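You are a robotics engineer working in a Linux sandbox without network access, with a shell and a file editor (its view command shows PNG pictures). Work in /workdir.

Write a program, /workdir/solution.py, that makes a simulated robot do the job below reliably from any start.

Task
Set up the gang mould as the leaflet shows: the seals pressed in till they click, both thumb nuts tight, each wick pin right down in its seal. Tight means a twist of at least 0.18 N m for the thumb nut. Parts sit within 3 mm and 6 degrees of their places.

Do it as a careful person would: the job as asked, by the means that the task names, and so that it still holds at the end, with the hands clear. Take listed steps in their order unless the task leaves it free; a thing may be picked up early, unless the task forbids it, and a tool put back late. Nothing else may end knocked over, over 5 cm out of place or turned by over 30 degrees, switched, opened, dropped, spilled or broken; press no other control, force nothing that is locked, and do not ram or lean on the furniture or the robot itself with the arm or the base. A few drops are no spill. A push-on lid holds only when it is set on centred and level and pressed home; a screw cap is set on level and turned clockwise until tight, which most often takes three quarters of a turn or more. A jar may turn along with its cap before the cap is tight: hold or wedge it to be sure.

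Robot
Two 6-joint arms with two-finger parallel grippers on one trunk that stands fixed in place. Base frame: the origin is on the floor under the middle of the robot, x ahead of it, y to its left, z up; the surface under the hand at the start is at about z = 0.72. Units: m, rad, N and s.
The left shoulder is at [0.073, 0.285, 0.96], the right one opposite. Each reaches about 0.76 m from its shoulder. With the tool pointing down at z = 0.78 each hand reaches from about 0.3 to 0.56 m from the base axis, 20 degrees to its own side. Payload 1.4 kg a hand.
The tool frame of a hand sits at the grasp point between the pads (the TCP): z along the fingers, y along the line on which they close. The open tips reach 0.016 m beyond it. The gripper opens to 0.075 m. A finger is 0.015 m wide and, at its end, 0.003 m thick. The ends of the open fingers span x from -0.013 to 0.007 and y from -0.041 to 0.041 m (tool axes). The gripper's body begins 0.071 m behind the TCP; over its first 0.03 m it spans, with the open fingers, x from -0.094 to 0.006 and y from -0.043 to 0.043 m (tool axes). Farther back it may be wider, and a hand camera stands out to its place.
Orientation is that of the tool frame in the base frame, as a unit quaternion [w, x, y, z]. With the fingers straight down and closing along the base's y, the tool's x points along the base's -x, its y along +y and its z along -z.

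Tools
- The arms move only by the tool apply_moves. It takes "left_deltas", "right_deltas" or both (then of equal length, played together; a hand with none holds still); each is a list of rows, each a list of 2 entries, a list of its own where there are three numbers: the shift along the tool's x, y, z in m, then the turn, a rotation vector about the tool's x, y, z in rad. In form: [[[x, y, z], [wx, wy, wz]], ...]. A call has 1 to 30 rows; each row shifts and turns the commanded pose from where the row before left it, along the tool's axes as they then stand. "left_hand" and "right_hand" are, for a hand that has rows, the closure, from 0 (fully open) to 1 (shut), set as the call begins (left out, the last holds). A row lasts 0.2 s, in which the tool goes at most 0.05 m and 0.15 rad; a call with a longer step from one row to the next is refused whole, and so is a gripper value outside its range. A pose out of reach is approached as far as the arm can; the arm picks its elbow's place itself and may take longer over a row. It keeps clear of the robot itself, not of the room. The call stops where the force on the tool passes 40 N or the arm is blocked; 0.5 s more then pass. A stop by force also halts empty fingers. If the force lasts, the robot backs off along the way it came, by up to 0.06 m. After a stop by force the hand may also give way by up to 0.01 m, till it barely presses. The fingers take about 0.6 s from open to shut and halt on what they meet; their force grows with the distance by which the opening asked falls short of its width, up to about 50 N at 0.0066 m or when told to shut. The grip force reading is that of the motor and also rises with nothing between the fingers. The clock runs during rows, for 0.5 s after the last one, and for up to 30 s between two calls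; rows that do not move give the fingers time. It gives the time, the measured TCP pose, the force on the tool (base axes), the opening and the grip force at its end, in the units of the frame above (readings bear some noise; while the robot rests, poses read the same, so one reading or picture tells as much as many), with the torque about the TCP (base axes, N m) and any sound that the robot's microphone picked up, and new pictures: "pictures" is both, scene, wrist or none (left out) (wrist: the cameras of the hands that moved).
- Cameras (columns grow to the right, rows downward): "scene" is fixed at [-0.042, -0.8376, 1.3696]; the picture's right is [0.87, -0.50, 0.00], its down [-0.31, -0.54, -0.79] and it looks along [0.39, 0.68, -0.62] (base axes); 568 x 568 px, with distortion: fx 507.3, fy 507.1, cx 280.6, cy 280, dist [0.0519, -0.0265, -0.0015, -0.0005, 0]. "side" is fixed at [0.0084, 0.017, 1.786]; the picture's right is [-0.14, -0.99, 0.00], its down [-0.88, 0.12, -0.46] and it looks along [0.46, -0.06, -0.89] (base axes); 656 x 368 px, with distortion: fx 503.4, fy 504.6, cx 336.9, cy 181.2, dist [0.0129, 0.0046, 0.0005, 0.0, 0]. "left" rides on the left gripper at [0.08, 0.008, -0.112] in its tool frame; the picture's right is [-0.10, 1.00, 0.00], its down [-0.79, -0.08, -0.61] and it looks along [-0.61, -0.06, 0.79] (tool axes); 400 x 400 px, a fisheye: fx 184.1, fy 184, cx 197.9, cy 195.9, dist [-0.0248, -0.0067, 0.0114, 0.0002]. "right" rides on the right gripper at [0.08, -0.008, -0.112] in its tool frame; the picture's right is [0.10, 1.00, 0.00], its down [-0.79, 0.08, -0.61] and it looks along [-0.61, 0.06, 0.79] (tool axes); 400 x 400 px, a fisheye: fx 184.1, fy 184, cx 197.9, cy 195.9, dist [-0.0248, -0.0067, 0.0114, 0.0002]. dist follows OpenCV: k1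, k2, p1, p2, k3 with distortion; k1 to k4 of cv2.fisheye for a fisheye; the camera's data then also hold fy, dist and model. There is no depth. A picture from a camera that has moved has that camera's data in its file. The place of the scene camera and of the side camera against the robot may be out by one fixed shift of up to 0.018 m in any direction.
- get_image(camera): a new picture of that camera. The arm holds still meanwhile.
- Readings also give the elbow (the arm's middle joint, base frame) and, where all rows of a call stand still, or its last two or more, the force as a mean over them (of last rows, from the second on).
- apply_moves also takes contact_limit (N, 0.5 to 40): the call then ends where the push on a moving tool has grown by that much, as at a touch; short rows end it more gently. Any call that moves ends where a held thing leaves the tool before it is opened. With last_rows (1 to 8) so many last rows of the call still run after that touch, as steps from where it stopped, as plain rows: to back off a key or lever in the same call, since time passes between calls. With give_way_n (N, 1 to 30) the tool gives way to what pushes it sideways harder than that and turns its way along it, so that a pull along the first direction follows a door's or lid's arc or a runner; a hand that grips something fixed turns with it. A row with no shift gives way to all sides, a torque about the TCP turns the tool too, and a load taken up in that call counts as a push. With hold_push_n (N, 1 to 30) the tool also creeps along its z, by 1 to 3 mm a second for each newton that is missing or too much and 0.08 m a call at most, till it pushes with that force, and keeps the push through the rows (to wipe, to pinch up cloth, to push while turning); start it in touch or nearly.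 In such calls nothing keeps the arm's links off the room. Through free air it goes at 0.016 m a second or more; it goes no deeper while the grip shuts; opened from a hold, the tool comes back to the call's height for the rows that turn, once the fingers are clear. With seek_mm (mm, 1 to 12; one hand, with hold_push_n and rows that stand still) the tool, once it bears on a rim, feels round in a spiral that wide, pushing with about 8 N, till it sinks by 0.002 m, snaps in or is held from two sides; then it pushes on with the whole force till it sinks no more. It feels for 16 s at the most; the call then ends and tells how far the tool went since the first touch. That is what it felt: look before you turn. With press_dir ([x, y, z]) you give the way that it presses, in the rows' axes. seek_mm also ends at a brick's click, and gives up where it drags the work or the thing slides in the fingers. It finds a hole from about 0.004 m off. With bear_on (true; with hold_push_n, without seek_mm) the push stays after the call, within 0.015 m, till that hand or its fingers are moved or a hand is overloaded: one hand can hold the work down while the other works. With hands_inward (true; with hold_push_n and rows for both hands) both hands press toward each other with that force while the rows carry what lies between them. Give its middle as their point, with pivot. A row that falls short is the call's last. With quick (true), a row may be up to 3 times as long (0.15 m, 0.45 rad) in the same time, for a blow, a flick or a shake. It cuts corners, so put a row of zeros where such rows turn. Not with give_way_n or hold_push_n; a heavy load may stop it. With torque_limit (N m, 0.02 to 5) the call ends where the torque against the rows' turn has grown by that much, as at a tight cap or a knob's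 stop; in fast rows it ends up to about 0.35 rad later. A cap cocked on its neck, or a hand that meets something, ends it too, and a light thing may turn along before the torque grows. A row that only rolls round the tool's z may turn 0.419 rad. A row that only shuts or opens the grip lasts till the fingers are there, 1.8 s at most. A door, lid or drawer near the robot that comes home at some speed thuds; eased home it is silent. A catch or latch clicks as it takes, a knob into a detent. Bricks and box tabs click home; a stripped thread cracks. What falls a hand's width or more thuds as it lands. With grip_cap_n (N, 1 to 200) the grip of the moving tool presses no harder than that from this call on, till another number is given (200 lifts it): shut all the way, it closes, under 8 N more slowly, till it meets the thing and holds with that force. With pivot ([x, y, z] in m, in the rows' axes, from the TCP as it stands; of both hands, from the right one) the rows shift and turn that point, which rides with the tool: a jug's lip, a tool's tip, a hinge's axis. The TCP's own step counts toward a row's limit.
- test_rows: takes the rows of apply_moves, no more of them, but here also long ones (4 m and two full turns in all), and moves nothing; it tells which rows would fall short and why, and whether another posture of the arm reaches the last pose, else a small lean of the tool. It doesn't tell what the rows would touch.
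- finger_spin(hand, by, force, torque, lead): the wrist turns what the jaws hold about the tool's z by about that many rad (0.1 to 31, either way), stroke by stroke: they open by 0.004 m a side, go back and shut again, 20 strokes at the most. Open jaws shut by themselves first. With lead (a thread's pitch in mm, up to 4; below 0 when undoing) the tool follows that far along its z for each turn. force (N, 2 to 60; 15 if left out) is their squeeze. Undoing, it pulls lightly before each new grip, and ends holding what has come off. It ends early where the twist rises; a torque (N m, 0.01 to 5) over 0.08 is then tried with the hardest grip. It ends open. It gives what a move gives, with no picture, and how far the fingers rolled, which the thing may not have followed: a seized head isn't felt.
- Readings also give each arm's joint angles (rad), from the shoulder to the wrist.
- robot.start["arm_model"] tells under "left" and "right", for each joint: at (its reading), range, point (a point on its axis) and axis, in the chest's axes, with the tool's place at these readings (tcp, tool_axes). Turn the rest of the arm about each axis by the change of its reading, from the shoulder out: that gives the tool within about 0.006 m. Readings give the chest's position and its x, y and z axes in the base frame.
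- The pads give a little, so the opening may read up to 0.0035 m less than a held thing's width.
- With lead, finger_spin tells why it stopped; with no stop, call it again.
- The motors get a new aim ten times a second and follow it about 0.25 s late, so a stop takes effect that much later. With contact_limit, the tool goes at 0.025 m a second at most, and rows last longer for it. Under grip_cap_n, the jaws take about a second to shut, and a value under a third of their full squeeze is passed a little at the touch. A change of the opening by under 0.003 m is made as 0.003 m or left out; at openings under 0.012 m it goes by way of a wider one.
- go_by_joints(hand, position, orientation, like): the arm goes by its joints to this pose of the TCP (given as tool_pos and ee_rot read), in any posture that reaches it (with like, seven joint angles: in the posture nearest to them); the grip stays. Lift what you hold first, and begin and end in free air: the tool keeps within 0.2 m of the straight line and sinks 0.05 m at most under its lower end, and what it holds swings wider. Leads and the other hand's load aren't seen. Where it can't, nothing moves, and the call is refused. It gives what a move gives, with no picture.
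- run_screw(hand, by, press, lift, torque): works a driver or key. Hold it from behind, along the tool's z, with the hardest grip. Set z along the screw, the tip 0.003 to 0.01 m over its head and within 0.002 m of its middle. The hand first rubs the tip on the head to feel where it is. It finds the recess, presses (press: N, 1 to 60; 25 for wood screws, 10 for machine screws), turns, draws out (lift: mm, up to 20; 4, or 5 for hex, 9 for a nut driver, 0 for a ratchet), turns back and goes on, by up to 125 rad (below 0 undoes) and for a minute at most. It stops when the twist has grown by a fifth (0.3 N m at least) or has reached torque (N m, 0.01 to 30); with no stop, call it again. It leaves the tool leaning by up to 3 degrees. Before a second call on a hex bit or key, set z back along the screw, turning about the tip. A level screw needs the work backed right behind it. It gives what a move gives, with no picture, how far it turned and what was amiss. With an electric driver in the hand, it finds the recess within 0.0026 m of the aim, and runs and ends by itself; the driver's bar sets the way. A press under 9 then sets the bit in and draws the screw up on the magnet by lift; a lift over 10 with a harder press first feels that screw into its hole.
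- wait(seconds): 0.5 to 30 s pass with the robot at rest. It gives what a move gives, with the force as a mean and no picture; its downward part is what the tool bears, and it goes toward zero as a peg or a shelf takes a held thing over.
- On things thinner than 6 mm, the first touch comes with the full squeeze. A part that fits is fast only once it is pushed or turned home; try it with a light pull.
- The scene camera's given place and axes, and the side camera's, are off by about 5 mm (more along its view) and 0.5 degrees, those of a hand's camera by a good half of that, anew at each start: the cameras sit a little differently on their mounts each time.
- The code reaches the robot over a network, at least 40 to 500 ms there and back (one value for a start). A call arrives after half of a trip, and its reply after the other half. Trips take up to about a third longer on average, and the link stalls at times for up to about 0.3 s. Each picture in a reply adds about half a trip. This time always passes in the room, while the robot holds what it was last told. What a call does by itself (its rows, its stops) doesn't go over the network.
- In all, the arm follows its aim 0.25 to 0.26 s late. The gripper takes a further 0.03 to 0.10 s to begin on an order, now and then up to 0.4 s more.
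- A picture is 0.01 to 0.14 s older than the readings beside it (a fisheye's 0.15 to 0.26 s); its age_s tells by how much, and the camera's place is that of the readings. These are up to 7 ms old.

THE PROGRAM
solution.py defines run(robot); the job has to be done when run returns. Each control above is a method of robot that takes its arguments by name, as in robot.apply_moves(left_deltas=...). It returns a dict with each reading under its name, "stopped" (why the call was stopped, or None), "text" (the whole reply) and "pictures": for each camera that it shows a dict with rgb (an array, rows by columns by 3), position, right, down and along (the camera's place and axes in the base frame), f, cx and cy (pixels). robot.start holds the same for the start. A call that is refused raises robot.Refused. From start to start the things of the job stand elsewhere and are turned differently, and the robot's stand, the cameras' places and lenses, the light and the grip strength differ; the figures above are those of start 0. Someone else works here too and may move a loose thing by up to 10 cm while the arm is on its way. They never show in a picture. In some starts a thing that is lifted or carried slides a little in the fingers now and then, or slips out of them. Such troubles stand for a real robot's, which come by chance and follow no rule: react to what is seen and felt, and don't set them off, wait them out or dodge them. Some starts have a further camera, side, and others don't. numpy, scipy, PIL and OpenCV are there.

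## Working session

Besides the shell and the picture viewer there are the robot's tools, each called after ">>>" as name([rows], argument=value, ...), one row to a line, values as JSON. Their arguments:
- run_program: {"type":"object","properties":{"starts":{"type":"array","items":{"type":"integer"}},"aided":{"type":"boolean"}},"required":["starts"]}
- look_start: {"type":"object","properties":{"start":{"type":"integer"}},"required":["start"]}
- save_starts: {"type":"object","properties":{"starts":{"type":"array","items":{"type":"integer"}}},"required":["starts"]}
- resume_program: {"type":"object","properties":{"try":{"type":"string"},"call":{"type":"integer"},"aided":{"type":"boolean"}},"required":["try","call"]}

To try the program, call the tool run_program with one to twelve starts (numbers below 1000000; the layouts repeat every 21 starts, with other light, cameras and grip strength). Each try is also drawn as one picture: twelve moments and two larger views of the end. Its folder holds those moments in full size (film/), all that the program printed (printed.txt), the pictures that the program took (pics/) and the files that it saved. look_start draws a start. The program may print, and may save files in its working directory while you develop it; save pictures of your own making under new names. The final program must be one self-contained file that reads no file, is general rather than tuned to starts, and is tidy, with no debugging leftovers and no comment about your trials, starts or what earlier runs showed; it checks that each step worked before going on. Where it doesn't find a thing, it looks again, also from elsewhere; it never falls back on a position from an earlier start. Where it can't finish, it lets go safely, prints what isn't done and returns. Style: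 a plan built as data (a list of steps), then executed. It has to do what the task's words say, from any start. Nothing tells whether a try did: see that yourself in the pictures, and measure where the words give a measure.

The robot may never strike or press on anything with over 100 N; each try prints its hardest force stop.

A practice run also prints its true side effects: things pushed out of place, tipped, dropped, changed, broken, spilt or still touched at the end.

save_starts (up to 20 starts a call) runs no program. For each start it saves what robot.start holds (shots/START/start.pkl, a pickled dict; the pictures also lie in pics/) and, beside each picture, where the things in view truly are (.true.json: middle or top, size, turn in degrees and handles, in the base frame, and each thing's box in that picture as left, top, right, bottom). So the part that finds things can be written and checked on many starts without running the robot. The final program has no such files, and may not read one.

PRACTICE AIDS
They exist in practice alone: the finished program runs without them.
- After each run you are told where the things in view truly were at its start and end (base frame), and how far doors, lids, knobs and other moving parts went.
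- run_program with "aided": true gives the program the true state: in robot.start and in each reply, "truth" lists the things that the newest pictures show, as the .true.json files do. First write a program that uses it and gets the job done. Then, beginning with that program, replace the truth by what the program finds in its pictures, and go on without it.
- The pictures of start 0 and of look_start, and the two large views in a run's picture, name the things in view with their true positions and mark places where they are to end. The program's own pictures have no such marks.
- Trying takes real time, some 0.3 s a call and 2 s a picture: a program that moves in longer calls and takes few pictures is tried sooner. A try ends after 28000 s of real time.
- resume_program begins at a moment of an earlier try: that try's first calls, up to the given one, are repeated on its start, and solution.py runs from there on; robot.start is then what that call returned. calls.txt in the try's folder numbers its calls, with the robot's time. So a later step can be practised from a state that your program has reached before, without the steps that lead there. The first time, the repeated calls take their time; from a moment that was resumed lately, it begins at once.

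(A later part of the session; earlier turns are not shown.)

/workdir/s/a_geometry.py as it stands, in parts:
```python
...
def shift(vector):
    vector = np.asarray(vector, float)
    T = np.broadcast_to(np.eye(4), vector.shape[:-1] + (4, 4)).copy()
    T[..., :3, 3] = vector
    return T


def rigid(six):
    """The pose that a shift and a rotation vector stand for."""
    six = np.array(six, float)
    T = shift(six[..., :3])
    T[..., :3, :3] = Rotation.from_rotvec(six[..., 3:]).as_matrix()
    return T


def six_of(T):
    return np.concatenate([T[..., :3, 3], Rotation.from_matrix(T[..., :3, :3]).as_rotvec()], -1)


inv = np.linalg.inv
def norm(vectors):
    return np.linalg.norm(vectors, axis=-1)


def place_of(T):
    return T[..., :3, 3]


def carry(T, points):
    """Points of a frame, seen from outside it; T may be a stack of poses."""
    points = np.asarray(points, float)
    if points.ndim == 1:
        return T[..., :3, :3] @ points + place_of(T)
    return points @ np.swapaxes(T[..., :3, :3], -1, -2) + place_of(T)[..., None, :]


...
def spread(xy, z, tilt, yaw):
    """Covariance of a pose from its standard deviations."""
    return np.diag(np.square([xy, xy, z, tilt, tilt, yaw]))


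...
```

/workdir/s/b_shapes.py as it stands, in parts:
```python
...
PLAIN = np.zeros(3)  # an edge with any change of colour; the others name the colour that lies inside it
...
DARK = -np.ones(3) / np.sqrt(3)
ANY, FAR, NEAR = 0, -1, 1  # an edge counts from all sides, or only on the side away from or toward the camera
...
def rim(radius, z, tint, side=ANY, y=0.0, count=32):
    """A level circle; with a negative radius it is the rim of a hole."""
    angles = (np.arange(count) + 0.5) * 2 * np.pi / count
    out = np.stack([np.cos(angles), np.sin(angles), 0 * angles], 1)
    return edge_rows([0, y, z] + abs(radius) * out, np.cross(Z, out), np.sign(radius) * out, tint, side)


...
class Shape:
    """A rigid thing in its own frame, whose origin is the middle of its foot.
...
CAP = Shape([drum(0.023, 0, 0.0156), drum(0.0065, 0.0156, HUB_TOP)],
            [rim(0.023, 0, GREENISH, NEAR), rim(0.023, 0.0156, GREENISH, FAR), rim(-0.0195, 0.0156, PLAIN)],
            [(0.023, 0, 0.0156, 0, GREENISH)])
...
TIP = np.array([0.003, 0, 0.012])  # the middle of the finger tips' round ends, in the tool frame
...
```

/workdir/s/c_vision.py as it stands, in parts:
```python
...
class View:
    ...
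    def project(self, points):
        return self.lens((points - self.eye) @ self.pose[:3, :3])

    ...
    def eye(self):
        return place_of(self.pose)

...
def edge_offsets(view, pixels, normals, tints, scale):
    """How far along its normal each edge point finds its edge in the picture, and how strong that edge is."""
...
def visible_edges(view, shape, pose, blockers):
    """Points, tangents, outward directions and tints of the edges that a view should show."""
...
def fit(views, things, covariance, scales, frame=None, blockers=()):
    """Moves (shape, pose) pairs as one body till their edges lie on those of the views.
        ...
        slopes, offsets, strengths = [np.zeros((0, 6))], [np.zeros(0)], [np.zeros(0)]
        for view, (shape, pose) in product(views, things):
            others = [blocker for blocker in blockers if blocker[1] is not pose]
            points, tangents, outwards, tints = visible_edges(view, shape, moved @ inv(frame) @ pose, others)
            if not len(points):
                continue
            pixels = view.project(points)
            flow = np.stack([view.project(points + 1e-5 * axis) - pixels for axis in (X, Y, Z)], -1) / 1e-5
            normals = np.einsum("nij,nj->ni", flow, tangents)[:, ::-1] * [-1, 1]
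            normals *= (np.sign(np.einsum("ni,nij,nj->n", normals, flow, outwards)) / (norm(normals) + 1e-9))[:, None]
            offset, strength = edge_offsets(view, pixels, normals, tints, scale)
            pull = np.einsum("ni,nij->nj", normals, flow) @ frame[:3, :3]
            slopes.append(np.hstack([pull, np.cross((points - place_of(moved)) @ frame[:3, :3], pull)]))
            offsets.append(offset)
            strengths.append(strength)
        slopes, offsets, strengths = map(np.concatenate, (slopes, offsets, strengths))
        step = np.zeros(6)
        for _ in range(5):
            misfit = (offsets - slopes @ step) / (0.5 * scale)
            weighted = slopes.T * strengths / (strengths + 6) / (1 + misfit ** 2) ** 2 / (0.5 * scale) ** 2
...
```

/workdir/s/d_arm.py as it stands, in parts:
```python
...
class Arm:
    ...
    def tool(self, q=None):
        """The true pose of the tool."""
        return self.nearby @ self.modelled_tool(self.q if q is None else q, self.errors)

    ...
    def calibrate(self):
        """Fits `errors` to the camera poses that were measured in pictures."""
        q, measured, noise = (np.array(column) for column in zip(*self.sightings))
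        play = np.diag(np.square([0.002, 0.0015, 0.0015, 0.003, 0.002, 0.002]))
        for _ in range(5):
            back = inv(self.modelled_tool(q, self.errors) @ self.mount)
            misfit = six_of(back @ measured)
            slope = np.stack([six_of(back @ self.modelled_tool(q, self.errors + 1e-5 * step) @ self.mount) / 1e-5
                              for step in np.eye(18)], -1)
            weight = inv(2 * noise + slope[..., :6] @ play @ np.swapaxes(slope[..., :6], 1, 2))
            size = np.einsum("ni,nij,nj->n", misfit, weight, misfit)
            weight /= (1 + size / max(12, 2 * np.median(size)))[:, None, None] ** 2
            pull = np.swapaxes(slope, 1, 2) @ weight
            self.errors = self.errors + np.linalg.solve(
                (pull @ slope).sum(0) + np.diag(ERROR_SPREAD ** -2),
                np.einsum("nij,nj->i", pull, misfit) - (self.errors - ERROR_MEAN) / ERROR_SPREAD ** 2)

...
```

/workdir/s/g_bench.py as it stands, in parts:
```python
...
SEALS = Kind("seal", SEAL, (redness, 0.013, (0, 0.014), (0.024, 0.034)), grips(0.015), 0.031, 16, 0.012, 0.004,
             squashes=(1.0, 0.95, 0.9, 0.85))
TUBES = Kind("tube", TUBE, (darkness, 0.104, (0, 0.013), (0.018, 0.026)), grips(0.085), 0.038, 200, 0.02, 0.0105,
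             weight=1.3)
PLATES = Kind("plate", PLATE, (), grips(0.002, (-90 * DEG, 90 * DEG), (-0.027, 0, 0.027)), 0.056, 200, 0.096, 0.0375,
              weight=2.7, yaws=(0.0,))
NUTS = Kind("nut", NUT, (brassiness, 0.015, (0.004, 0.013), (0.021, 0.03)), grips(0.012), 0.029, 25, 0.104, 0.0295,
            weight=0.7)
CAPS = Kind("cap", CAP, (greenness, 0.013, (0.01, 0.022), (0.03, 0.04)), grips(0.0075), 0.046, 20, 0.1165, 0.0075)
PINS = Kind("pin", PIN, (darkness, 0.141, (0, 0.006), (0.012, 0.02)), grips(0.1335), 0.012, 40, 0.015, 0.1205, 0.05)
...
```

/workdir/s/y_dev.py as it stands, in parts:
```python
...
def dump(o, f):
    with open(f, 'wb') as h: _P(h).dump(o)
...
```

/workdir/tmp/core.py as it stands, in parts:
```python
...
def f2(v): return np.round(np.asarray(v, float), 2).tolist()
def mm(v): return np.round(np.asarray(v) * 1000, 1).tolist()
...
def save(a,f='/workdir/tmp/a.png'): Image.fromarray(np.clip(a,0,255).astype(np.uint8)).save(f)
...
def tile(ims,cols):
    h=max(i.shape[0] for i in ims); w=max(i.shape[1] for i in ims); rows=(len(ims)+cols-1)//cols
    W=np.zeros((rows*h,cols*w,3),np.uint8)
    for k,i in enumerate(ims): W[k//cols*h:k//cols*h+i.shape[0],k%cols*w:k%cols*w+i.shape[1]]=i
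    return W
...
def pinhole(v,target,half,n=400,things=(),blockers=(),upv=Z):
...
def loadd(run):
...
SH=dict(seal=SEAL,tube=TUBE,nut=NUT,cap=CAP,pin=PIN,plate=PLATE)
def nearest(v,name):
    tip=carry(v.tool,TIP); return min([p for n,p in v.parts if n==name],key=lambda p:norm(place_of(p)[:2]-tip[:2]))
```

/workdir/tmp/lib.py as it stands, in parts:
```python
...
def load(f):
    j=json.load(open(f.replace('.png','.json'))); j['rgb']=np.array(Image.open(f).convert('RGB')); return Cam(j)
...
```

```bash
cd /workdir && cat tmp/tr.py; cat tmp/pins2.py; python tmp/tr.py runs/021_start64 pin 574 584; python tmp/tr.py runs/021_start64 pin 600 610;  python tmp/tr.py runs/021_start69 pin 545 556
```

```text
import pickle,sys,numpy as np
run=sys.argv[1]; name=sys.argv[2]; a,b=int(sys.argv[3]),int(sys.argv[4])
L=pickle.load(open(run+'/log.pkl','rb'))
for i in range(a,b):
    n,kw,r=L[i]
    side='left' if 'left_deltas' in kw else 'right'
    T=r.get('truth') or []
    p=np.array(r[side+'_tool_pos'])
    c=[t for t in T if name in t['name']]
    s=''
    if c:
        t=min(c,key=lambda t:np.linalg.norm(np.array(t['centre'])-p)); s=str({k:t[k] for k in t if k in('centre','tilt','foot_top_z')})
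    print(i,round(r['clock'],1),len(kw.get(side+'_deltas',[])),kw.get('pictures',''),p.tolist(),r[side+'_wrist_force'],s)
exec(open('/workdir/tmp/core.py').read())
def pull(view, match, pose, expected, sd):
    seen = rod_end(view, pose, expected)
    if seen is None: return
    end, axis = carry(pose, expected * Z), pose[:3, 2]
    ray = (end - view.eye) / norm(end - view.eye)
    normal = axis - (axis @ ray) * ray
    slope = (np.array([normal, np.cross(end - place_of(match.pose), normal)]) @ match.pose[:3, :3]).ravel()
    gain = match.covariance @ slope / (slope @ match.covariance @ slope + (sd * MM * norm(normal)) ** 2)
    match.pose = match.pose @ rigid(gain * (normal @ axis) * (seen - expected))
def rd(r): 
    w,x,y,z=r['right_ee_rot']; T=shift(r['right_tool_pos']); T[:3,:3]=Rotation.from_quat([x,y,z,w]).as_matrix(); return T
C=[]
for run in sys.argv[1:]:
    D=loadd(run); LOG=pickle.load(open(run+'/log.pkl','rb')); L=[l for l in open(run+'/notes.txt') if not l.startswith('   !')]
    p0=[t for t in LOG[0][2]['truth'] if t['name']=='clamp plate'][0]['centre']; tb=standing(p0[0]+.135,p0[1]-.0003)
    for i,l in enumerate(L):
        if not l.startswith(('move pin','drag')): continue
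        looks=[int(x.split()[1]) for x in L[i:i+30] if x.startswith('   look')][:4]
        g=D[looks[3]]; G=tb@inv(g.base); p=nearest(g,'pin'); m=carry(G@p,[0,0,.0729])
        T=min([t for t in LOG[looks[3]][2]['truth'] if 'pin' in t['name']],key=lambda t:norm(t['centre']-m))
        head=carry(inv(G@g.tool),carry(G@p,[0,0,.137])+T['centre']-m)
        k=next(k for k in range(looks[1],looks[2]) if 'grip_cap_n' in LOG[k][1]); v=D[looks[1]]
        true=carry(v.tool@inv(rd(LOG[looks[1]][2]))@rd(LOG[k][2]),head)
        V=[D[c] for c in looks[:2]]; p=min([q for n,q in V[0].parts if n=='pin'],key=lambda q:norm(carry(q,[0,0,.137])-true))
        C.append((run[-2:],V,p,true,[(PIN,q) for n,q in V[0].parts if n=='pin' and q is not p]))
pickle.dump([(n,[v.__dict__ for v in V],p,t) for n,V,p,t,_ in C],open('tmp/pins2.pkl','wb'))
def variant(V,p,sd,zs,root=PIN_ROOT,reset=False):
    for v in V:
        if reset: p=p.copy(); p[2,3]=.724
        m=fit([v],[(RACKED_PIN,p)],spread(.004,zs,1e-5,1e-5),(6,4,3,2,1.5,1))
        if sd: pull(v,m,m.pose,root,sd)
        p=m.pose
    return p
for name,args in dict(a=(0,.001),b=(0,.0013),c=(2,.001),d=(1.5,.0012,.0375),e=(1,.001,.037),f=(2,.0015,.0375,True),g=(1,.0015,.0375,True),h=(0,.0015,0,True)).items():
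    E=[]
    for n,V,p,true,_ in C:
        h=carry(variant(V,p,*args),[0,0,.137]); ray=h-V[1].eye; ray/=norm(ray); E.append((true-h)@ray*1e3)
    print(name,np.round([np.mean(E),np.std(E)],1),np.round(E).astype(int).tolist())
574 1399.1 6  [0.4218, 0.089, 1.005] [1.9, 1.3, 0.8] {'centre': [0.422, 0.097, 0.935], 'tilt': 1, 'foot_top_z': [0.862, 1.008]}
575 1400.3 1 wrist [0.4218, 0.089, 1.0049] [1.7, 2.1, 1.3] {'centre': [0.422, 0.097, 0.935], 'tilt': 1, 'foot_top_z': [0.862, 1.008]}
576 1403.0 6  [0.4272, 0.0909, 1.003] [0.2, 1.2, 1.7] {'centre': [0.427, 0.099, 0.933], 'tilt': 1, 'foot_top_z': [0.86, 1.006]}
577 1406.0 10  [0.4271, 0.0915, 0.9797] [2.0, 1.5, 0.1] {'centre': [0.427, 0.098, 0.909], 'tilt': 1, 'foot_top_z': [0.836, 0.983]}
578 1409.6 13  [0.4262, 0.0925, 0.8853] [0.0, 1.1, 1.2] {'centre': [0.427, 0.098, 0.815], 'tilt': 1, 'foot_top_z': [0.742, 0.888]}
579 1411.8 6  [0.4238, 0.089, 0.8758] [0.4, 0.3, 8.2] {'centre': [0.425, 0.096, 0.808], 'tilt': 0, 'foot_top_z': [0.735, 0.881]}
580 1413.1 1  [0.4259, 0.0911, 0.8754] [-0.1, 1.3, 9.9] {'centre': [0.426, 0.097, 0.808], 'tilt': 2, 'foot_top_z': [0.735, 0.881]}
581 1414.5 2  [0.4258, 0.093, 0.8777] [4.3, 3.8, 3.0] {'centre': [0.426, 0.097, 0.808], 'tilt': 2, 'foot_top_z': [0.735, 0.881]}
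582 1416.5 2  [0.4261, 0.0927, 0.8776] [1.1, 0.0, -0.3] {'centre': [0.426, 0.097, 0.808], 'tilt': 1, 'foot_top_z': [0.735, 0.881]}
583 1418.4 5  [0.4099, 0.0729, 0.9017] [1.1, 2.0, 0.1] {'centre': [0.426, 0.097, 0.808], 'tilt': 1, 'foot_top_z': [0.735, 0.881]}
600 1454.7 6  [0.422, 0.0331, 1.003] [-1.9, -1.6, -2.1] {'centre': [0.421, 0.039, 0.935], 'tilt': 1, 'foot_top_z': [0.862, 1.008]}
601 1455.9 1 wrist [0.4216, 0.0333, 1.0032] [1.0, 2.0, 0.2] {'centre': [0.421, 0.039, 0.935], 'tilt': 1, 'foot_top_z': [0.862, 1.008]}
602 1458.5 6  [0.4266, 0.0364, 1.0032] [2.6, 2.6, 1.0] {'centre': [0.425, 0.043, 0.935], 'tilt': 1, 'foot_top_z': [0.862, 1.008]}
603 1461.4 9  [0.4275, 0.037, 0.9829] [2.3, 3.5, 1.5] {'centre': [0.426, 0.042, 0.914], 'tilt': 1, 'foot_top_z': [0.841, 0.987]}
604 1465.0 13  [0.4282, 0.0409, 0.8896] [-0.1, 0.1, 1.3] {'centre': [0.428, 0.044, 0.821], 'tilt': 1, 'foot_top_z': [0.748, 0.894]}
605 1467.0 5  [0.4245, 0.0362, 0.8747] [-1.7, -0.4, 8.4] {'centre': [0.424, 0.041, 0.808], 'tilt': 1, 'foot_top_z': [0.735, 0.881]}
606 1468.4 2  [0.424, 0.0359, 0.8739] [0.9, 0.4, 12.3] {'centre': [0.424, 0.041, 0.808], 'tilt': 1, 'foot_top_z': [0.735, 0.881]}
607 1469.8 2  [0.4249, 0.0369, 0.8758] [-3.2, -2.7, 1.3] {'centre': [0.424, 0.041, 0.808], 'tilt': 1, 'foot_top_z': [0.735, 0.881]}
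608 1471.4 2  [0.4239, 0.0361, 0.875] [-1.3, -0.5, -0.2] {'centre': [0.425, 0.041, 0.808], 'tilt': 1, 'foot_top_z': [0.735, 0.881]}
609 1473.3 5  [0.4109, 0.0225, 0.9041] [1.7, 3.9, -2.4] {'centre': [0.425, 0.041, 0.808], 'tilt': 1, 'foot_top_z': [0.735, 0.881]}
545 1251.0 6  [0.4681, 0.0976, 1.0071] [0.7, 1.3, -0.6] {'centre': [0.471, 0.096, 0.932], 'tilt': 1, 'foot_top_z': [0.859, 1.005]}
546 1252.0 1 wrist [0.468, 0.0976, 1.0073] [0.7, 0.1, -1.2] {'centre': [0.471, 0.096, 0.932], 'tilt': 1, 'foot_top_z': [0.859, 1.005]}
547 1254.5 6  [0.4712, 0.0978, 1.0086] [2.6, 2.7, 0.0] {'centre': [0.474, 0.098, 0.934], 'tilt': 1, 'foot_top_z': [0.86, 1.007]}
548 1257.4 10  [0.4709, 0.0974, 0.9994] [1.8, 2.0, 3.8] {'centre': [0.474, 0.098, 0.925], 'tilt': 1, 'foot_top_z': [0.852, 0.998]}
549 1260.8 13  [0.4802, 0.1068, 0.9248] [-0.6, -0.4, 3.4] {'centre': [0.476, 0.098, 0.853], 'tilt': 9, 'foot_top_z': [0.78, 0.926]}
550 1263.1 7  [0.4769, 0.1056, 0.9042] [-0.1, 1.5, 10.6] {'centre': [0.473, 0.096, 0.835], 'tilt': 10, 'foot_top_z': [0.761, 0.908]}
551 1264.2 1  [0.4768, 0.1059, 0.8989] [-5.0, -4.9, 13.6] {'centre': [0.473, 0.095, 0.83], 'tilt': 10, 'foot_top_z': [0.757, 0.903]}
552 1265.2 1  [0.4768, 0.1063, 0.8984] [-6.3, -5.8, 18.5] {'centre': [0.473, 0.095, 0.83], 'tilt': 10, 'foot_top_z': [0.757, 0.903]}
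553 1267.1 5  [0.4783, 0.1054, 0.8962] [-1.4, -1.6, -0.8] {'centre': [0.473, 0.094, 0.823], 'tilt': 10, 'foot_top_z': [0.75, 0.896]}
554 1268.9 2  [0.4786, 0.1051, 0.896] [0.4, 0.3, -0.7] {'centre': [0.471, 0.093, 0.822], 'tilt': 8, 'foot_top_z': [0.749, 0.896]}
555 1270.8 5  [0.4576, 0.0857, 0.9158] [1.2, 1.6, 0.4] {'centre': [0.471, 0.093, 0.822], 'tilt': 8, 'foot_top_z': [0.749, 0.896]}
```

```bash
cd /workdir && cp -r s s_021 && cat > tmp/hold_test.py <<'EOF'
exec(open('/workdir/tmp/core.py').read())
import re
KD=dict(seal=SEALS,tube=TUBES,nut=NUTS,cap=CAPS,pin=PINS,plate=PLATES)
def cases(runs):
    for run in runs:
        D=loadd(run); kind=None; look=None
        for l in open(run+'/notes.txt'):
            w=l.split()
            if not w: continue
            if w[0] in('move','out'): kind=w[1]
            if w[0]=='drag': kind='pin'
            if w[0]=='look': look=int(w[1])
            if w[0]=='hold' and look in D: yield run[-2:],look,kind,D[look]
def fits(view,kind,tool,hold,others,leaps):
    frame=tool@shift(TIP); slack=np.diag(np.square([0.0015,0.0005,0.0015,0.008,0.025,0.008]))
    return [fit([view],[(kind.shape,frame@lp@inv(frame)@tool@np.diag([1,s,1,1])@hold)],slack,(4,3,2,1.5,1),frame@lp,others) for lp in leaps for s in kind.squashes]
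if __name__=='__main__':
    CAPS.squashes=(1,.97,.94)
    rng=np.random.default_rng(0); R={}
    for run,look,kn,v in cases(sys.argv[1:]):
        if kn=='pin': continue
        kind=KD[kn]; tip=carry(v.tool,TIP)
        pose=min([p for n,p in v.parts if n==kn],key=lambda p:norm(carry(p,carry(inv(kind.holds[0]),TIP)*[0,0,1])-tip)); hold=inv(v.tool)@pose
        others=[(SH[n],p) for n,p in v.parts if p is not pose]
        down=-hold[:3,2]; side=np.cross(Y,down)
        leaps=rigid([[*(a*down+b*side),0,t,0] for a,b,t in product((0,.004,.008,-.004),(0,-.004,.004),(0,-.1,.1))])
        t=time.time(); M=fits(v,kind,v.tool,hold,others,leaps); n=len(kind.squashes)
        near=max(M[:n],key=lambda m:m.support); far=max(M,key=lambda m:m.support)
        d=six_of(inv(near.pose)@far.pose)
        R.setdefault(kn,[]).append((run,look,near.count,near.support,far.count,far.support,d,time.time()-t))
        if far.support>near.support+.08 and norm(d[:3])>.0015: print(run,look,kn,near.count,f2(near.support),far.count,f2(far.support),mm(d))
    for k,r in R.items(): print(k,len(r),'near',f2(np.percentile([x[3] for x in r],[0,5,25,50])),'gain',f2(np.percentile([x[5]-x[3] for x in r],[50,90,100])),'t',f2(np.mean([x[7] for x in r])))
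EOF
time python tmp/hold_test.py runs/021_start{63,69,70,81,77}
```

```text
63 47 cap 56 0.34 59 0.44 [-1.3, 0.2, 3.0, 1.1, -96.6, 0.2]
63 148 seal 42 0.67 43 0.77 [1.9, 0.0, -2.8, -0.2, 12.2, 0.1]
63 269 seal 44 0.43 44 0.61 [1.9, -0.4, -3.6, 0.7, 103.0, -0.3]
63 491 nut 46 0.22 48 0.42 [3.0, -0.4, 0.8, -0.7, 14.6, 0.2]
69 44 seal 45 0.67 39 0.92 [0.4, 0.3, -2.9, -0.9, 88.7, -0.2]
69 182 tube 115 0.38 119 0.97 [6.3, 1.1, -0.7, -18.1, 51.9, 5.4]
69 438 cap 51 0.37 52 0.52 [2.0, 0.2, -2.3, 0.4, -61.1, -0.1]
70 264 seal 47 0.6 46 0.85 [3.2, 0.3, -6.2, -1.2, -82.2, 0.8]
81 49 seal 47 0.45 43 0.56 [2.8, 0.7, -5.6, -2.2, 98.5, 0.3]
81 233 plate 101 0.44 111 1.0 [-2.1, 2.3, 8.3, 0.6, 0.8, -0.5]
81 475 cap 48 0.81 50 0.96 [2.7, -0.4, -4.1, -1.9, 9.9, 1.3]
77 220 plate 162 0.65 167 0.95 [-1.3, 0.7, 2.2, 1.0, -10.7, 5.5]
77 356 nut 46 0.72 46 0.8 [1.2, 0.3, -1.6, 0.0, 5.7, -0.2]
77 599 cap 56 0.46 58 0.55 [-0.5, 0.3, 4.1, 0.6, 100.6, -0.4]
cap 26 near [0.34, 0.35, 0.5, 0.63] gain [0.03, 0.11, 0.15] t 1.45
seal 46 near [0.43, 0.58, 0.68, 0.86] gain [0.02, 0.11, 0.26] t 1.78
tube 32 near [0.38, 0.67, 0.82, 0.87] gain [0.01, 0.03, 0.59] t 0.66
plate 13 near [0.44, 0.57, 0.92, 0.94] gain [0.01, 0.25, 0.56] t 0.69
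nut 24 near [0.22, 0.59, 0.72, 0.8] gain [0.02, 0.07, 0.2] t 0.5
real	2m44.125s
user	2m43.689s
sys	0m0.171s
```

```bash
cd /workdir && cat > tmp/v1.py <<'EOF'
exec(open('/workdir/tmp/hold_test.py').read().split("if __name__")[0])
ims=[]
for a in sys.argv[1:]:
    run,look,kn=a.split(':'); v=loadd(glob.glob('runs/%s'%run)[0])[int(look)]; kind=KD[kn]; tip=carry(v.tool,TIP)
    pose=min([p for n,p in v.parts if n==kn],key=lambda p:norm(carry(p,carry(inv(kind.holds[0]),TIP)*[0,0,1])-tip))
    ims.append(pinhole(v,carry(pose,[0,0,dict(pin=.137,tube=.09).get(kn,.008)]),.04,400,[(kind.shape,pose)]))
save(tile(ims,4))
EOF
python tmp/v1.py 021_start63:47:cap 021_start69:438:cap 021_start77:599:cap 021_start81:475:cap 021_start63:269:seal 021_start81:49:seal 021_start69:44:seal 021_start63:491:nut
```

```text
(no output)
```

View /workdir/tmp/a.png

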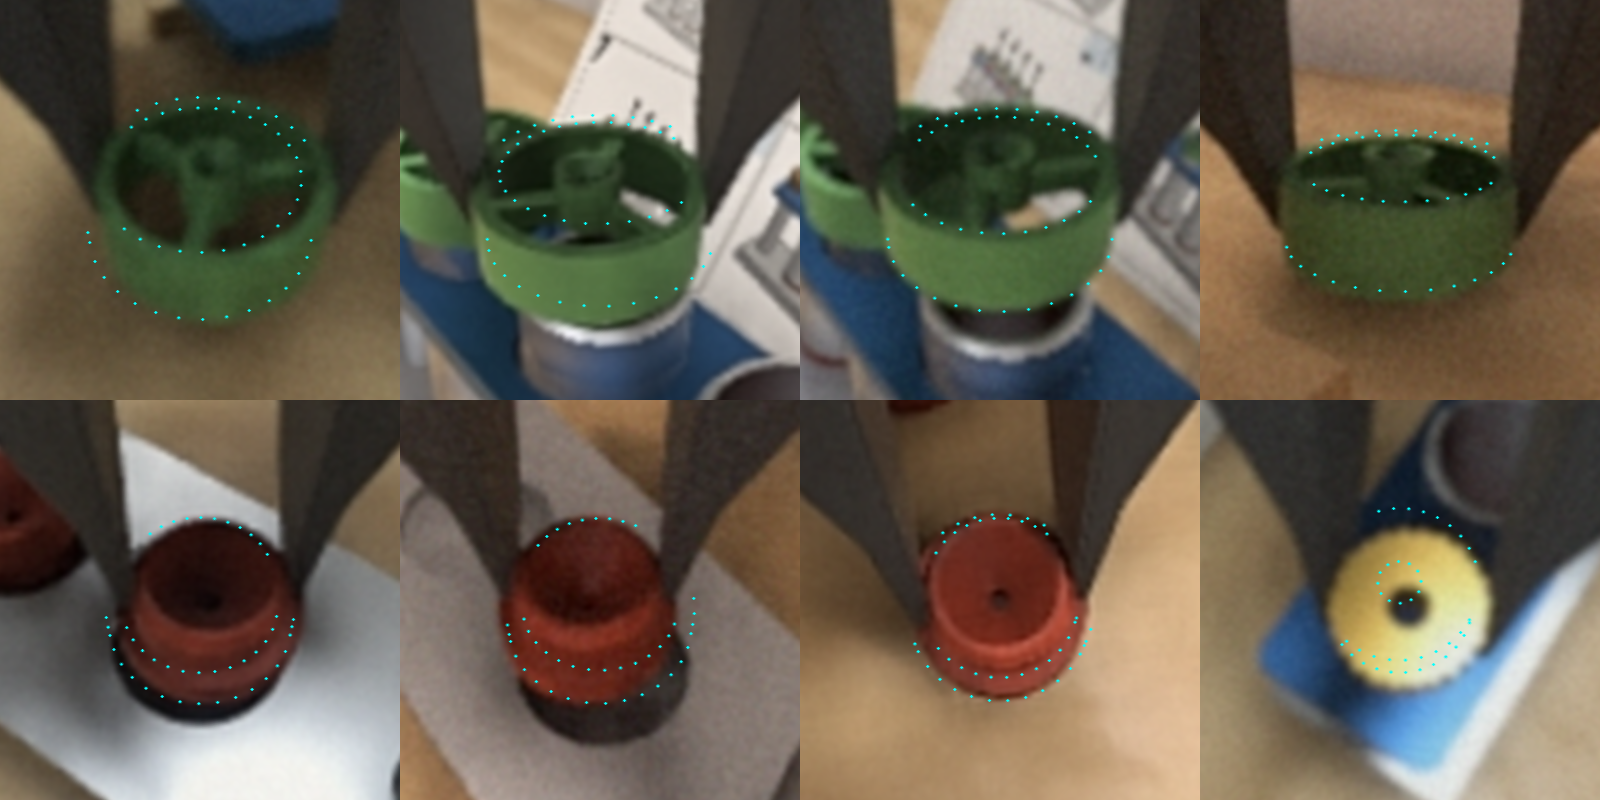

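```bash
cd /workdir && python - <<'EOF'
s=open('tmp/hold_test.py').read()
s=s.replace("hold=inv(v.tool)@pose\n","hold=inv(v.tool)@pose\n        if kn!='plate': hold[1,3]-=carry(hold,carry(inv(kind.holds[0]),TIP)*[0,0,1])[1]\n")
s=s.replace("t=time.time(); M=","t=time.time(); M0=fits(v,kind,v.tool,hold,others,leaps[:1])\n        if max(m.support for m in M0)>.7: continue\n        M=")
s=s.replace("if far.support>near.support+.08 and norm(d[:3])>.0015: print","print")
open('tmp/hold_test.py','w').write(s)
EOF
time python tmp/hold_test.py runs/021_start*
```

```text
63 269 seal 42 0.67 44 0.7 [1.9, 0.3, -3.6, -0.5, 102.7, 0.2]
63 291 tube 103 0.61 101 0.64 [1.6, -0.1, -3.5, 0.4, -13.5, 0.0]
63 491 nut 45 0.64 45 0.71 [0.5, 0.1, -0.5, 0.3, 7.4, 0.0]
63 550 nut 45 0.67 42 0.69 [-3.1, 0.0, 2.6, -0.2, -109.7, -0.0]
64 475 cap 53 0.58 54 0.63 [1.5, -0.2, -2.2, -1.3, 9.6, 0.6]
64 499 cap 59 0.56 59 0.56 [-0.0, 0.0, 0.0, 0.0, 0.0, 0.0]
64 525 cap 52 0.69 52 0.69 [0.0, 0.0, 0.0, 0.0, 0.0, 0.0]
64 549 cap 52 0.65 52 0.65 [0.0, -0.0, 0.0, -0.0, -0.0, -0.0]
67 231 plate 165 0.5 160 0.59 [2.3, 0.3, -3.8, 1.9, 20.6, 4.1]
67 262 nut 46 0.7 46 0.78 [1.6, -0.1, -2.2, 0.4, 9.6, -0.1]
67 419 cap 55 0.65 55 0.65 [0.0, 0.0, 0.0, -0.0, 0.0, -0.0]
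67 439 cap 52 0.63 52 0.65 [1.5, -0.2, -2.3, -0.9, 9.8, 0.2]
67 500 cap 52 0.69 52 0.69 [0.0, 0.0, 0.0, 0.0, 0.0, -0.0]
67 556 cap 50 0.68 48 0.69 [0.2, 0.2, -0.6, 1.6, 8.3, -0.6]
69 182 tube 111 0.32 118 0.97 [4.9, 0.4, 0.1, -16.9, 24.6, 4.9]
69 417 cap 48 0.69 48 0.69 [0.0, 0.0, 0.0, -0.0, -0.0, -0.0]
69 438 cap 49 0.41 52 0.63 [1.9, -0.1, 2.1, -0.1, -58.2, 0.0]
69 459 cap 55 0.6 54 0.63 [0.8, -0.1, -1.1, 0.0, 15.6, -0.0]
69 520 cap 48 0.6 48 0.67 [0.8, -0.1, -1.2, -0.2, 9.6, 0.1]
70 144 seal 46 0.57 47 0.64 [2.8, 0.4, -2.4, -0.2, -90.0, 0.1]
70 161 seal 43 0.65 43 0.67 [-0.7, -0.0, 0.9, 0.4, -1.8, -0.2]
70 183 seal 43 0.67 44 0.7 [-1.8, -0.2, 2.8, 0.3, -19.7, -0.2]
70 203 seal 43 0.7 43 0.7 [-0.0, -0.0, 0.0, 0.0, 0.0, 0.0]
70 245 seal 46 0.67 45 0.71 [2.8, 0.4, -4.6, -1.0, 16.3, 0.3]
70 264 seal 47 0.6 46 0.85 [3.1, 0.3, -6.0, -0.3, -79.4, 0.2]
72 47 seal 42 0.67 42 0.69 [-0.6, 0.1, 1.1, -0.6, -6.5, 0.0]
72 114 seal 42 0.67 41 0.68 [0.9, 0.2, -1.4, -1.4, 5.4, -0.1]
72 232 plate 119 0.51 123 0.55 [-3.0, -0.8, -1.5, -4.4, 38.1, -13.9]
72 409 cap 49 0.47 47 0.57 [2.3, 0.2, -5.2, 3.1, -19.1, -0.8]
72 433 cap 53 0.64 54 0.69 [1.6, -0.2, -2.4, -0.7, 9.7, 0.4]
72 455 cap 51 0.63 51 0.67 [-0.7, 0.1, 1.0, -0.8, -10.6, -0.0]
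72 509 cap 54 0.69 54 0.69 [-0.0, 0.0, 0.0, 0.0, 0.0, -0.0]
75 459 cap 57 0.56 57 0.63 [1.3, 0.1, -1.8, 0.4, 10.4, -0.1]
75 483 cap 57 0.56 56 0.59 [3.0, -0.3, -4.1, 0.6, 83.7, 0.1]
75 506 cap 51 0.59 51 0.59 [0.0, -0.0, 0.0, -0.0, 0.0, 0.0]
75 528 cap 43 0.58 42 0.86 [2.9, -0.0, -4.2, -0.4, 4.9, 0.4]
75 531 cap 47 0.53 47 0.66 [2.2, 0.0, -3.1, -0.1, 4.3, 0.1]
77 220 plate 162 0.65 167 0.95 [-1.3, 0.7, 2.2, 1.0, -10.7, 5.5]
77 454 cap 53 0.42 54 0.57 [2.8, 0.1, -4.2, 0.9, 11.0, -0.2]
77 472 cap 54 0.65 52 0.67 [1.3, -0.0, -2.4, -0.4, -2.8, 0.2]
77 475 cap 54 0.37 49 0.51 [1.2, 0.5, -4.6, 0.2, -114.7, 0.2]
77 495 cap 53 0.68 54 0.69 [0.8, -0.0, -1.3, 0.4, 9.6, -0.2]
77 498 cap 55 0.58 57 0.6 [1.7, -0.0, -2.4, -0.2, 8.5, 0.0]
77 596 cap 48 0.69 49 0.76 [1.8, -0.1, -2.5, -1.1, 12.1, 0.4]
77 599 cap 54 0.46 57 0.56 [-2.0, 0.3, 6.3, 1.5, 95.1, -0.8]
79 67 seal 46 0.7 40 0.78 [-2.6, 0.2, 3.1, -1.1, 92.5, -0.2]
79 421 cap 50 0.7 50 0.74 [2.1, 0.2, -3.2, 0.2, 16.6, -0.1]
79 424 cap 54 0.61 50 0.64 [1.0, 0.2, -3.3, -0.9, -27.3, 0.5]
79 448 cap 53 0.62 52 0.63 [1.0, 0.0, -1.5, -1.2, 10.3, 0.5]
79 472 cap 50 0.68 50 0.68 [-0.0, -0.0, -0.0, -0.0, 0.0, -0.0]
79 493 cap 46 0.5 48 0.69 [2.4, -0.1, -3.2, 0.4, 3.4, -0.4]
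79 496 cap 46 0.59 47 0.66 [1.8, 0.0, -2.5, 0.9, 4.0, -0.9]
81 116 seal 42 0.69 42 0.69 [-0.0, 0.0, 0.0, -0.0, -0.0, 0.0]
81 233 plate 101 0.44 111 1.0 [-2.1, 2.3, 8.3, 0.6, 0.8, -0.5]
81 409 cap 50 0.6 53 0.62 [1.3, -0.3, -1.9, -0.3, 12.2, 0.1]
81 431 cap 51 0.59 51 0.59 [0.0, 0.0, -0.0, 0.0, 0.0, 0.0]
81 454 cap 50 0.46 50 0.46 [0.0, 0.0, -0.0, -0.0, -0.0, 0.0]
81 478 cap 49 0.55 50 0.58 [1.0, -0.1, -2.0, 0.9, -13.3, -0.6]
seal 11 near [0.57, 0.58, 0.66, 0.67] gain [0.03, 0.08, 0.25] t 2.02
tube 2 near [0.32, 0.33, 0.39, 0.46] gain [0.35, 0.6, 0.66] t 0.77
nut 3 near [0.64, 0.65, 0.66, 0.67] gain [0.07, 0.08, 0.09] t 0.62
cap 38 near [0.37, 0.41, 0.56, 0.6] gain [0.03, 0.15, 0.28] t 1.59
plate 4 near [0.44, 0.45, 0.49, 0.51] gain [0.19, 0.48, 0.56] t 0.76
real	1m42.078s
user	1m40.936s
sys	0m0.232s
```

```bash
cd /workdir && cat > tmp/v2.py <<'EOF'
exec(open('/workdir/tmp/core.py').read())
ims=[]
for run in sys.argv[1:]:
    D=loadd(run); L=open(run+'/notes.txt').read().split('\n'); got=0; pin=False
    for i,l in enumerate(L):
        if l.startswith('move'): pin=l.startswith('move pin')
        if l.startswith('   look'): look=int(l.split()[1])
        if pin and l.startswith('   locate cap') and got<2:
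            v=D[look]; got+=1; cap=nearest(v,'cap'); others=[(SH[n],p) for n,p in v.parts if p is not cap]
            m=fit([v],[(CAP,cap)],spread(.004,.001,1e-5,1e-5),(6,4,3,2,1.5,1),blockers=others); print(l,f2(m.support),mm(place_of(m.pose-cap)))
            ims.append(pinhole(v,carry(cap,[0,0,.012]),.04,400,[(CAP,m.pose)],others))
save(tile(ims,4))
EOF
python tmp/v2.py runs/021_start{64,69,75,81}
```

```text
   locate cap 71 0.55 [1.8, 2.3, -3.1] 0.57 [0.9, 1.1, -0.8]
   locate cap 72 0.6 [2.0, -0.1, -1.8] 0.59 [1.5, -0.6, -0.6]
   locate cap 70 0.64 [0.7, 0.9, -1.4] 0.65 [0.3, 0.5, -0.6]
   locate cap 70 0.71 [1.0, -0.2, -1.0] 0.73 [0.7, -0.5, -0.4]
   locate cap 70 0.47 [0.8, 1.1, -2.3] 0.46 [0.1, 0.5, -0.4]
   locate cap 70 0.47 [0.4, 0.2, -0.8] 0.47 [0.1, -0.0, -0.2]
   locate cap 70 0.56 [1.0, 1.0, -2.0] 0.54 [0.2, 0.5, -0.6]
   locate cap 71 0.49 [0.7, 0.3, -1.8] 0.49 [-0.1, -0.2, -0.3]
```

View /workdir/tmp/a.png

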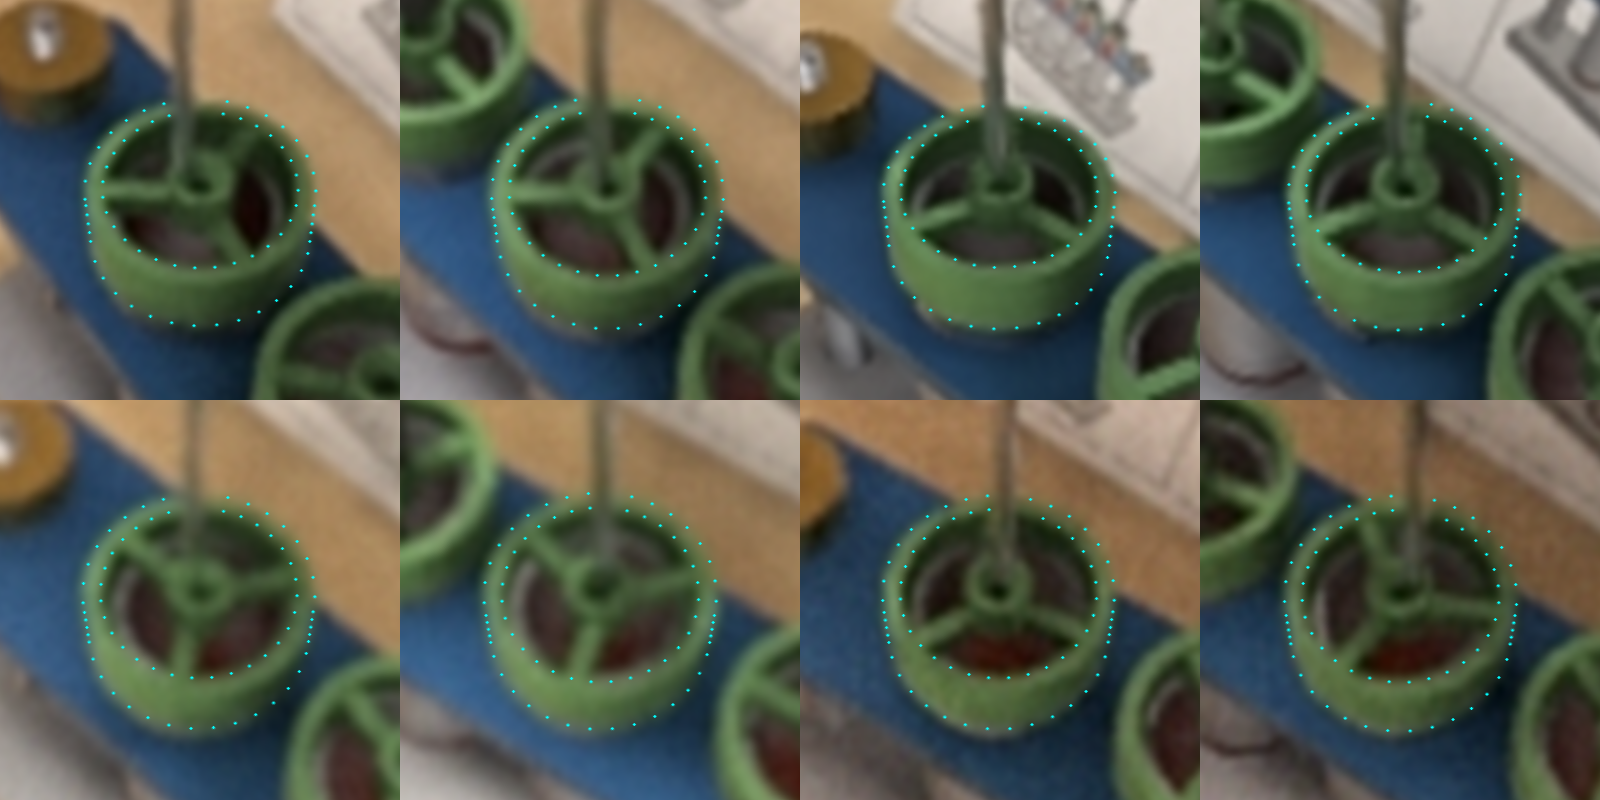

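```bash
cd /workdir && grep -h -B1 'is not where it was' runs/0[12]*/notes.txt | grep locate; grep -h '   locate' runs/021*/notes.txt | awk '{print $2,$4}' | sort -k1,1 -k2,2n | awk '{n[$1]++; if(n[$1]<=8) a[$1]=a[$1]" "$2} END{for(k in a) print k,n[k],a[k]}'
cat > tmp/capres.py <<'EOF'
exec(open('/workdir/tmp/core.py').read())
C=[]
for run in sys.argv[1:]:
    D=loadd(run); L=open(run+'/notes.txt').read().split('\n'); kind=None
    for i,l in enumerate(L):
        w=l.split()
        if not w: continue
        if w[0] in('move','out'): kind=w[1]
        if w[0]=='drag': kind='pin'
        if w[0]=='look': look=int(w[1])
        mode=None
        if l.startswith('   locate cap'): mode='pin' if kind=='pin' else 'table'
        if l.startswith('  seen cap'): mode='seen'
        if l.startswith('   hold') and kind=='cap': mode='held'
        if mode and look in D:
            v=D[look]; tip=carry(v.tool,TIP+[0,0,.04*(mode in('seen','table'))])
            cap=min([p for n,p in v.parts if n=='cap'],key=lambda p:norm((place_of(p)-tip)[:2]))
            if mode=='held': h=inv(v.tool)@cap; h[1,3]-=carry(h,[0,0,.0075])[1]; pose=v.tool@h
            else: pose=cap
            C.append((mode,run[-2:],look,v.__dict__,pose,[(n,p) for n,p in v.parts if p is not cap]))
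pickle.dump(C,open('tmp/caps.pkl','wb')); print(len(C))
EOF
python tmp/capres.py runs/021_start*
cat > tmp/capres2.py <<'EOF'
exec(open('/workdir/tmp/core.py').read())
C=pickle.load(open('tmp/caps.pkl','rb'))
def V(d): v=object.__new__(View); v.__dict__=d; return v
R={}
for mode,run,look,d,pose,oth in C:
    v=V(d); oth=[(SH[n],p) for n,p in oth]
    m=fit([v],[(CAP,pose)],spread(.003,.001,1e-5,1e-5),(6,4,3,2,1.5,1),blockers=oth)
    if m.support<.3: continue
    pts,tan,out,tints=visible_edges(v,CAP,m.pose,oth)
    px=v.project(pts); flow=np.stack([v.project(pts+1e-5*a)-px for a in (X,Y,Z)],-1)/1e-5
    n=np.einsum('nij,nj->ni',flow,tan)[:,::-1]*[-1,1]; n*=(np.sign(np.einsum('ni,nij,nj->n',n,flow,out))/norm(n))[:,None]
    off,st=edge_offsets(v,px,n,tints,1.5); scale=norm(np.einsum('ni,nij->nj',n,flow))/1000
    loc=carry(inv(m.pose),pts); eye=carry(inv(m.pose),v.eye); c=(loc[:,:2]@eye[:2])/norm(eye[:2])/norm(loc[:,:2])
    for k in range(len(pts)):
        fam='flank' if abs(tan[k]@m.pose[:3,2])>.9 else ('inner' if norm(loc[k,:2])<.021 else 'bottom' if loc[k,2]<.001 else 'top')+(' near' if c[k]>.5 else ' far' if c[k]<-.5 else ' side')
        R.setdefault((mode,fam),[]).append((off[k],off[k]/scale[k],st[k]))
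for k in sorted(R):
    r=np.array(R[k]); ok=(abs(r[:,0])<3)&(r[:,2]>3); print(k,len(r),'found',f2(ok.mean()),'fit',f2(((abs(r[:,0])<.7)&ok).mean()),'px',f2(np.percentile(r[ok,0],[25,50,75])),'mm',f2(np.median(r[ok,1])),'str',f2(np.median(r[:,2])))
EOF
python tmp/capres2.py
```

```text
   locate seal 72 0.06 [-1.1, -0.3, -0.0]
   locate nut 66 0.3 [-1.9, -0.4, -0.1]
   locate seal 62 0.08 [-0.9, -1.3, -0.0]
   locate seal 64 0.03 [-2.0, 0.0, -0.2]
   locate seal 71 0.03 [2.6, 0.1, 0.2]
   locate cap 74 0.12 [0.5, 3.1, 1.4]
   locate cap 74 0.05 [1.2, 2.5, -0.5]
cap 102  0.05 0.12 0.47 0.47 0.49 0.49 0.49 0.51
nut 38  0.74 0.75 0.75 0.75 0.77 0.77 0.78 0.8
plate 18  0.95 0.95 0.96 0.97 0.97 0.97 0.98 0.98
tube 72  0.64 0.69 0.7 0.71 0.74 0.75 0.76 0.77
pin 64  0.54 0.67 0.67 0.67 0.67 0.68 0.71 0.72
seal 86  0.03 0.03 0.62 0.65 0.67 0.68 0.69 0.69
202
('held', 'bottom near') 745 found 0.85 fit 0.69 px [0.01, 0.28, 0.57] mm 0.2 str 6.08
('held', 'bottom side') 169 found 0.75 fit 0.62 px [-0.53, -0.25, -0.02] mm -0.19 str 5.27
('held', 'flank') 146 found 0.75 fit 0.52 px [-0.73, -0.25, -0.02] mm -0.21 str 5.95
('held', 'inner far') 730 found 0.96 fit 0.42 px [-2.2, -1.02, -0.08] mm -0.85 str 44.0
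('held', 'inner near') 739 found 1.0 fit 0.9 px [-0.09, 0.03, 0.18] mm 0.02 str 31.42
('held', 'inner side') 232 found 0.95 fit 0.67 px [-0.38, -0.05, 0.22] mm -0.04 str 16.77
('held', 'top far') 669 found 0.84 fit 0.76 px [-0.24, -0.07, 0.08] mm -0.06 str 6.89
('held', 'top side') 15 found 0.87 fit 0.87 px [-0.4, -0.02, 0.0] mm -0.02 str 7.4
('pin', 'bottom near') 330 found 0.38 fit 0.21 px [-1.15, -0.57, -0.22] mm -0.75 str 2.62
('pin', 'bottom side') 111 found 0.15 fit 0.04 px [-1.73, -1.13, -0.75] mm -1.5 str 2.1
('pin', 'flank') 315 found 0.24 fit 0.18 px [-0.39, -0.14, 0.18] mm -0.16 str 0.0
('pin', 'inner far') 276 found 1.0 fit 0.85 px [-0.11, 0.14, 0.28] mm 0.2 str 53.67
('pin', 'inner near') 333 found 1.0 fit 0.79 px [0.05, 0.22, 0.61] mm 0.29 str 47.92
('pin', 'inner side') 349 found 1.0 fit 0.94 px [-0.1, 0.05, 0.18] mm 0.06 str 44.1
('pin', 'top far') 287 found 0.86 fit 0.75 px [-0.27, -0.09, 0.13] mm -0.12 str 8.96
('pin', 'top side') 237 found 0.79 fit 0.71 px [-0.2, 0.01, 0.25] mm 0.01 str 5.7
('seen', 'bottom near') 339 found 0.33 fit 0.25 px [-0.1, 0.21, 0.52] mm 0.2 str 2.59
('seen', 'bottom side') 100 found 0.1 fit 0.04 px [-1.25, -0.1, 0.58] mm -0.1 str 0.0
('seen', 'flank') 320 found 0.46 fit 0.33 px [-0.53, -0.25, 0.03] mm -0.24 str 3.18
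('seen', 'inner far') 341 found 1.0 fit 0.64 px [-1.39, -0.11, 0.1] mm -0.1 str 51.51
('seen', 'inner near') 341 found 1.0 fit 0.89 px [-0.05, 0.08, 0.22] mm 0.07 str 37.03
('seen', 'inner side') 342 found 0.99 fit 0.94 px [-0.09, 0.05, 0.19] mm 0.05 str 39.34
('seen', 'top far') 341 found 0.71 fit 0.63 px [-0.26, -0.08, 0.17] mm -0.08 str 5.39Traceback (most recent call last):
  File "/workdir/tmp/capres2.py", line 18, in <module>
    r=np.array(R[k]); ok=(abs(r[:,0])<3)&(r[:,2]>3); print(k,len(r),'found',f2(ok.mean()),'fit',f2(((abs(r[:,0])<.7)&ok).mean()),'px',f2(np.percentile(r[ok,0],[25,50,75])),'mm',f2(np.median(r[ok,1])),'str',f2(np.median(r[:,2])))
                                                                                                                                         ~~~~~~~~~~~~~^^^^^^^^^^^^^^^^^^^^
    return _quantile_unchecked(
        a, q, axis, out, overwrite_input, method, keepdims, weights)
    return _ureduce(a,
                    func=_quantile_ureduce_func,
    ...<5 lines>...
                    overwrite_input=overwrite_input,
                    method=method)
    r = func(a, **kwargs)
    result = _quantile(arr,
                       quantiles=q,
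    ...<2 lines>...
                       out=out,
                       weights=wgt)
    slices_having_nans = np.isnan(arr[-1, ...])
                                  ~~~^^^^^^^^^
IndexError: index -1 is out of bounds for axis 0 with size 0
```

```bash
cd /workdir && cat > tmp/capres3.py <<'EOF'
exec(open('/workdir/tmp/core.py').read())
C=pickle.load(open('tmp/caps.pkl','rb'))
def V(d): v=object.__new__(View); v.__dict__=d; return v
def cap(G,inner=PLAIN,side=ANY,r=.023,ri=.0195,hub=False):
    return Shape(CAP.solids,[rim(r,0,G,NEAR),rim(r,.0156,G,FAR),rim(-ri,.0156,inner,side)]+[rim(-.0021,.015,-DARK,count=8)]*hub,[(r,0,.0156,0,G)])
u=lambda *a:np.array(a)/norm(np.array(a,float))
for name,S in dict(old=CAP,g121=cap(u(-1,2,-1)),g132=cap(u(-2,3,-1)),g021=cap(u(-1,2,-1),-DARK),near=cap(u(-1,2,-1),PLAIN,FAR),ginner=cap(u(-1,2,-1),u(-1,2,-1))).items():
    R={}
    for mode,run,look,d,pose,oth in C:
        v=V(d); oth=[(SH[n],p) for n,p in oth]
        m=fit([v],[(S,pose)],spread(.003,.002,1e-5,1e-5),(6,4,3,2,1.5,1),blockers=oth)
        if m.support>.2: R.setdefault(mode,[]).append((m.support,(m.pose-pose)[2,3]*1e3))
    print(name,{k:(f2(np.percentile(np.array(r)[:,0],[0,10,50])),f2([np.mean(np.array(r)[:,1]),np.std(np.array(r)[:,1])])) for k,r in R.items()})
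EOF
python tmp/capres3.py
```

```text
old {'table': ([0.62, 0.82, 0.92], [-0.39, 1.17]), 'held': ([0.29, 0.51, 0.68], [0.3, 0.63]), 'seen': ([0.43, 0.52, 0.58], [-0.84, 0.62]), 'pin': ([0.46, 0.49, 0.57], [-1.26, 1.2])}
g121 {'table': ([0.51, 0.74, 0.88], [-0.25, 1.15]), 'held': ([0.48, 0.52, 0.71], [0.51, 0.68]), 'seen': ([0.62, 0.77, 0.85], [-0.73, 0.47]), 'pin': ([0.86, 0.87, 0.92], [-1.1, 1.16])}
g132 {'table': ([0.64, 0.81, 0.92], [-0.31, 1.16]), 'held': ([0.45, 0.57, 0.73], [0.38, 0.66]), 'seen': ([0.61, 0.76, 0.8], [-0.8, 0.5]), 'pin': ([0.83, 0.86, 0.9], [-1.3, 1.16])}
g021 {'table': ([0.51, 0.74, 0.88], [-0.25, 1.15]), 'held': ([0.33, 0.49, 0.68], [0.54, 0.78]), 'seen': ([0.62, 0.74, 0.84], [-0.72, 0.46]), 'pin': ([0.86, 0.87, 0.92], [-1.1, 1.16])}
near {'table': ([0.53, 0.71, 0.88], [-0.2, 1.0]), 'held': ([0.33, 0.64, 0.81], [0.21, 0.8]), 'seen': ([0.62, 0.77, 0.89], [-0.61, 0.52]), 'pin': ([0.85, 0.89, 0.93], [-0.61, 1.1])}
ginner {'table': ([0.3, 0.51, 0.74], [-0.45, 1.07]), 'held': ([0.24, 0.4, 0.56], [0.06, 0.63]), 'seen': ([0.45, 0.58, 0.76], [-0.93, 0.6]), 'pin': ([0.67, 0.69, 0.73], [-0.93, 1.07])}
```

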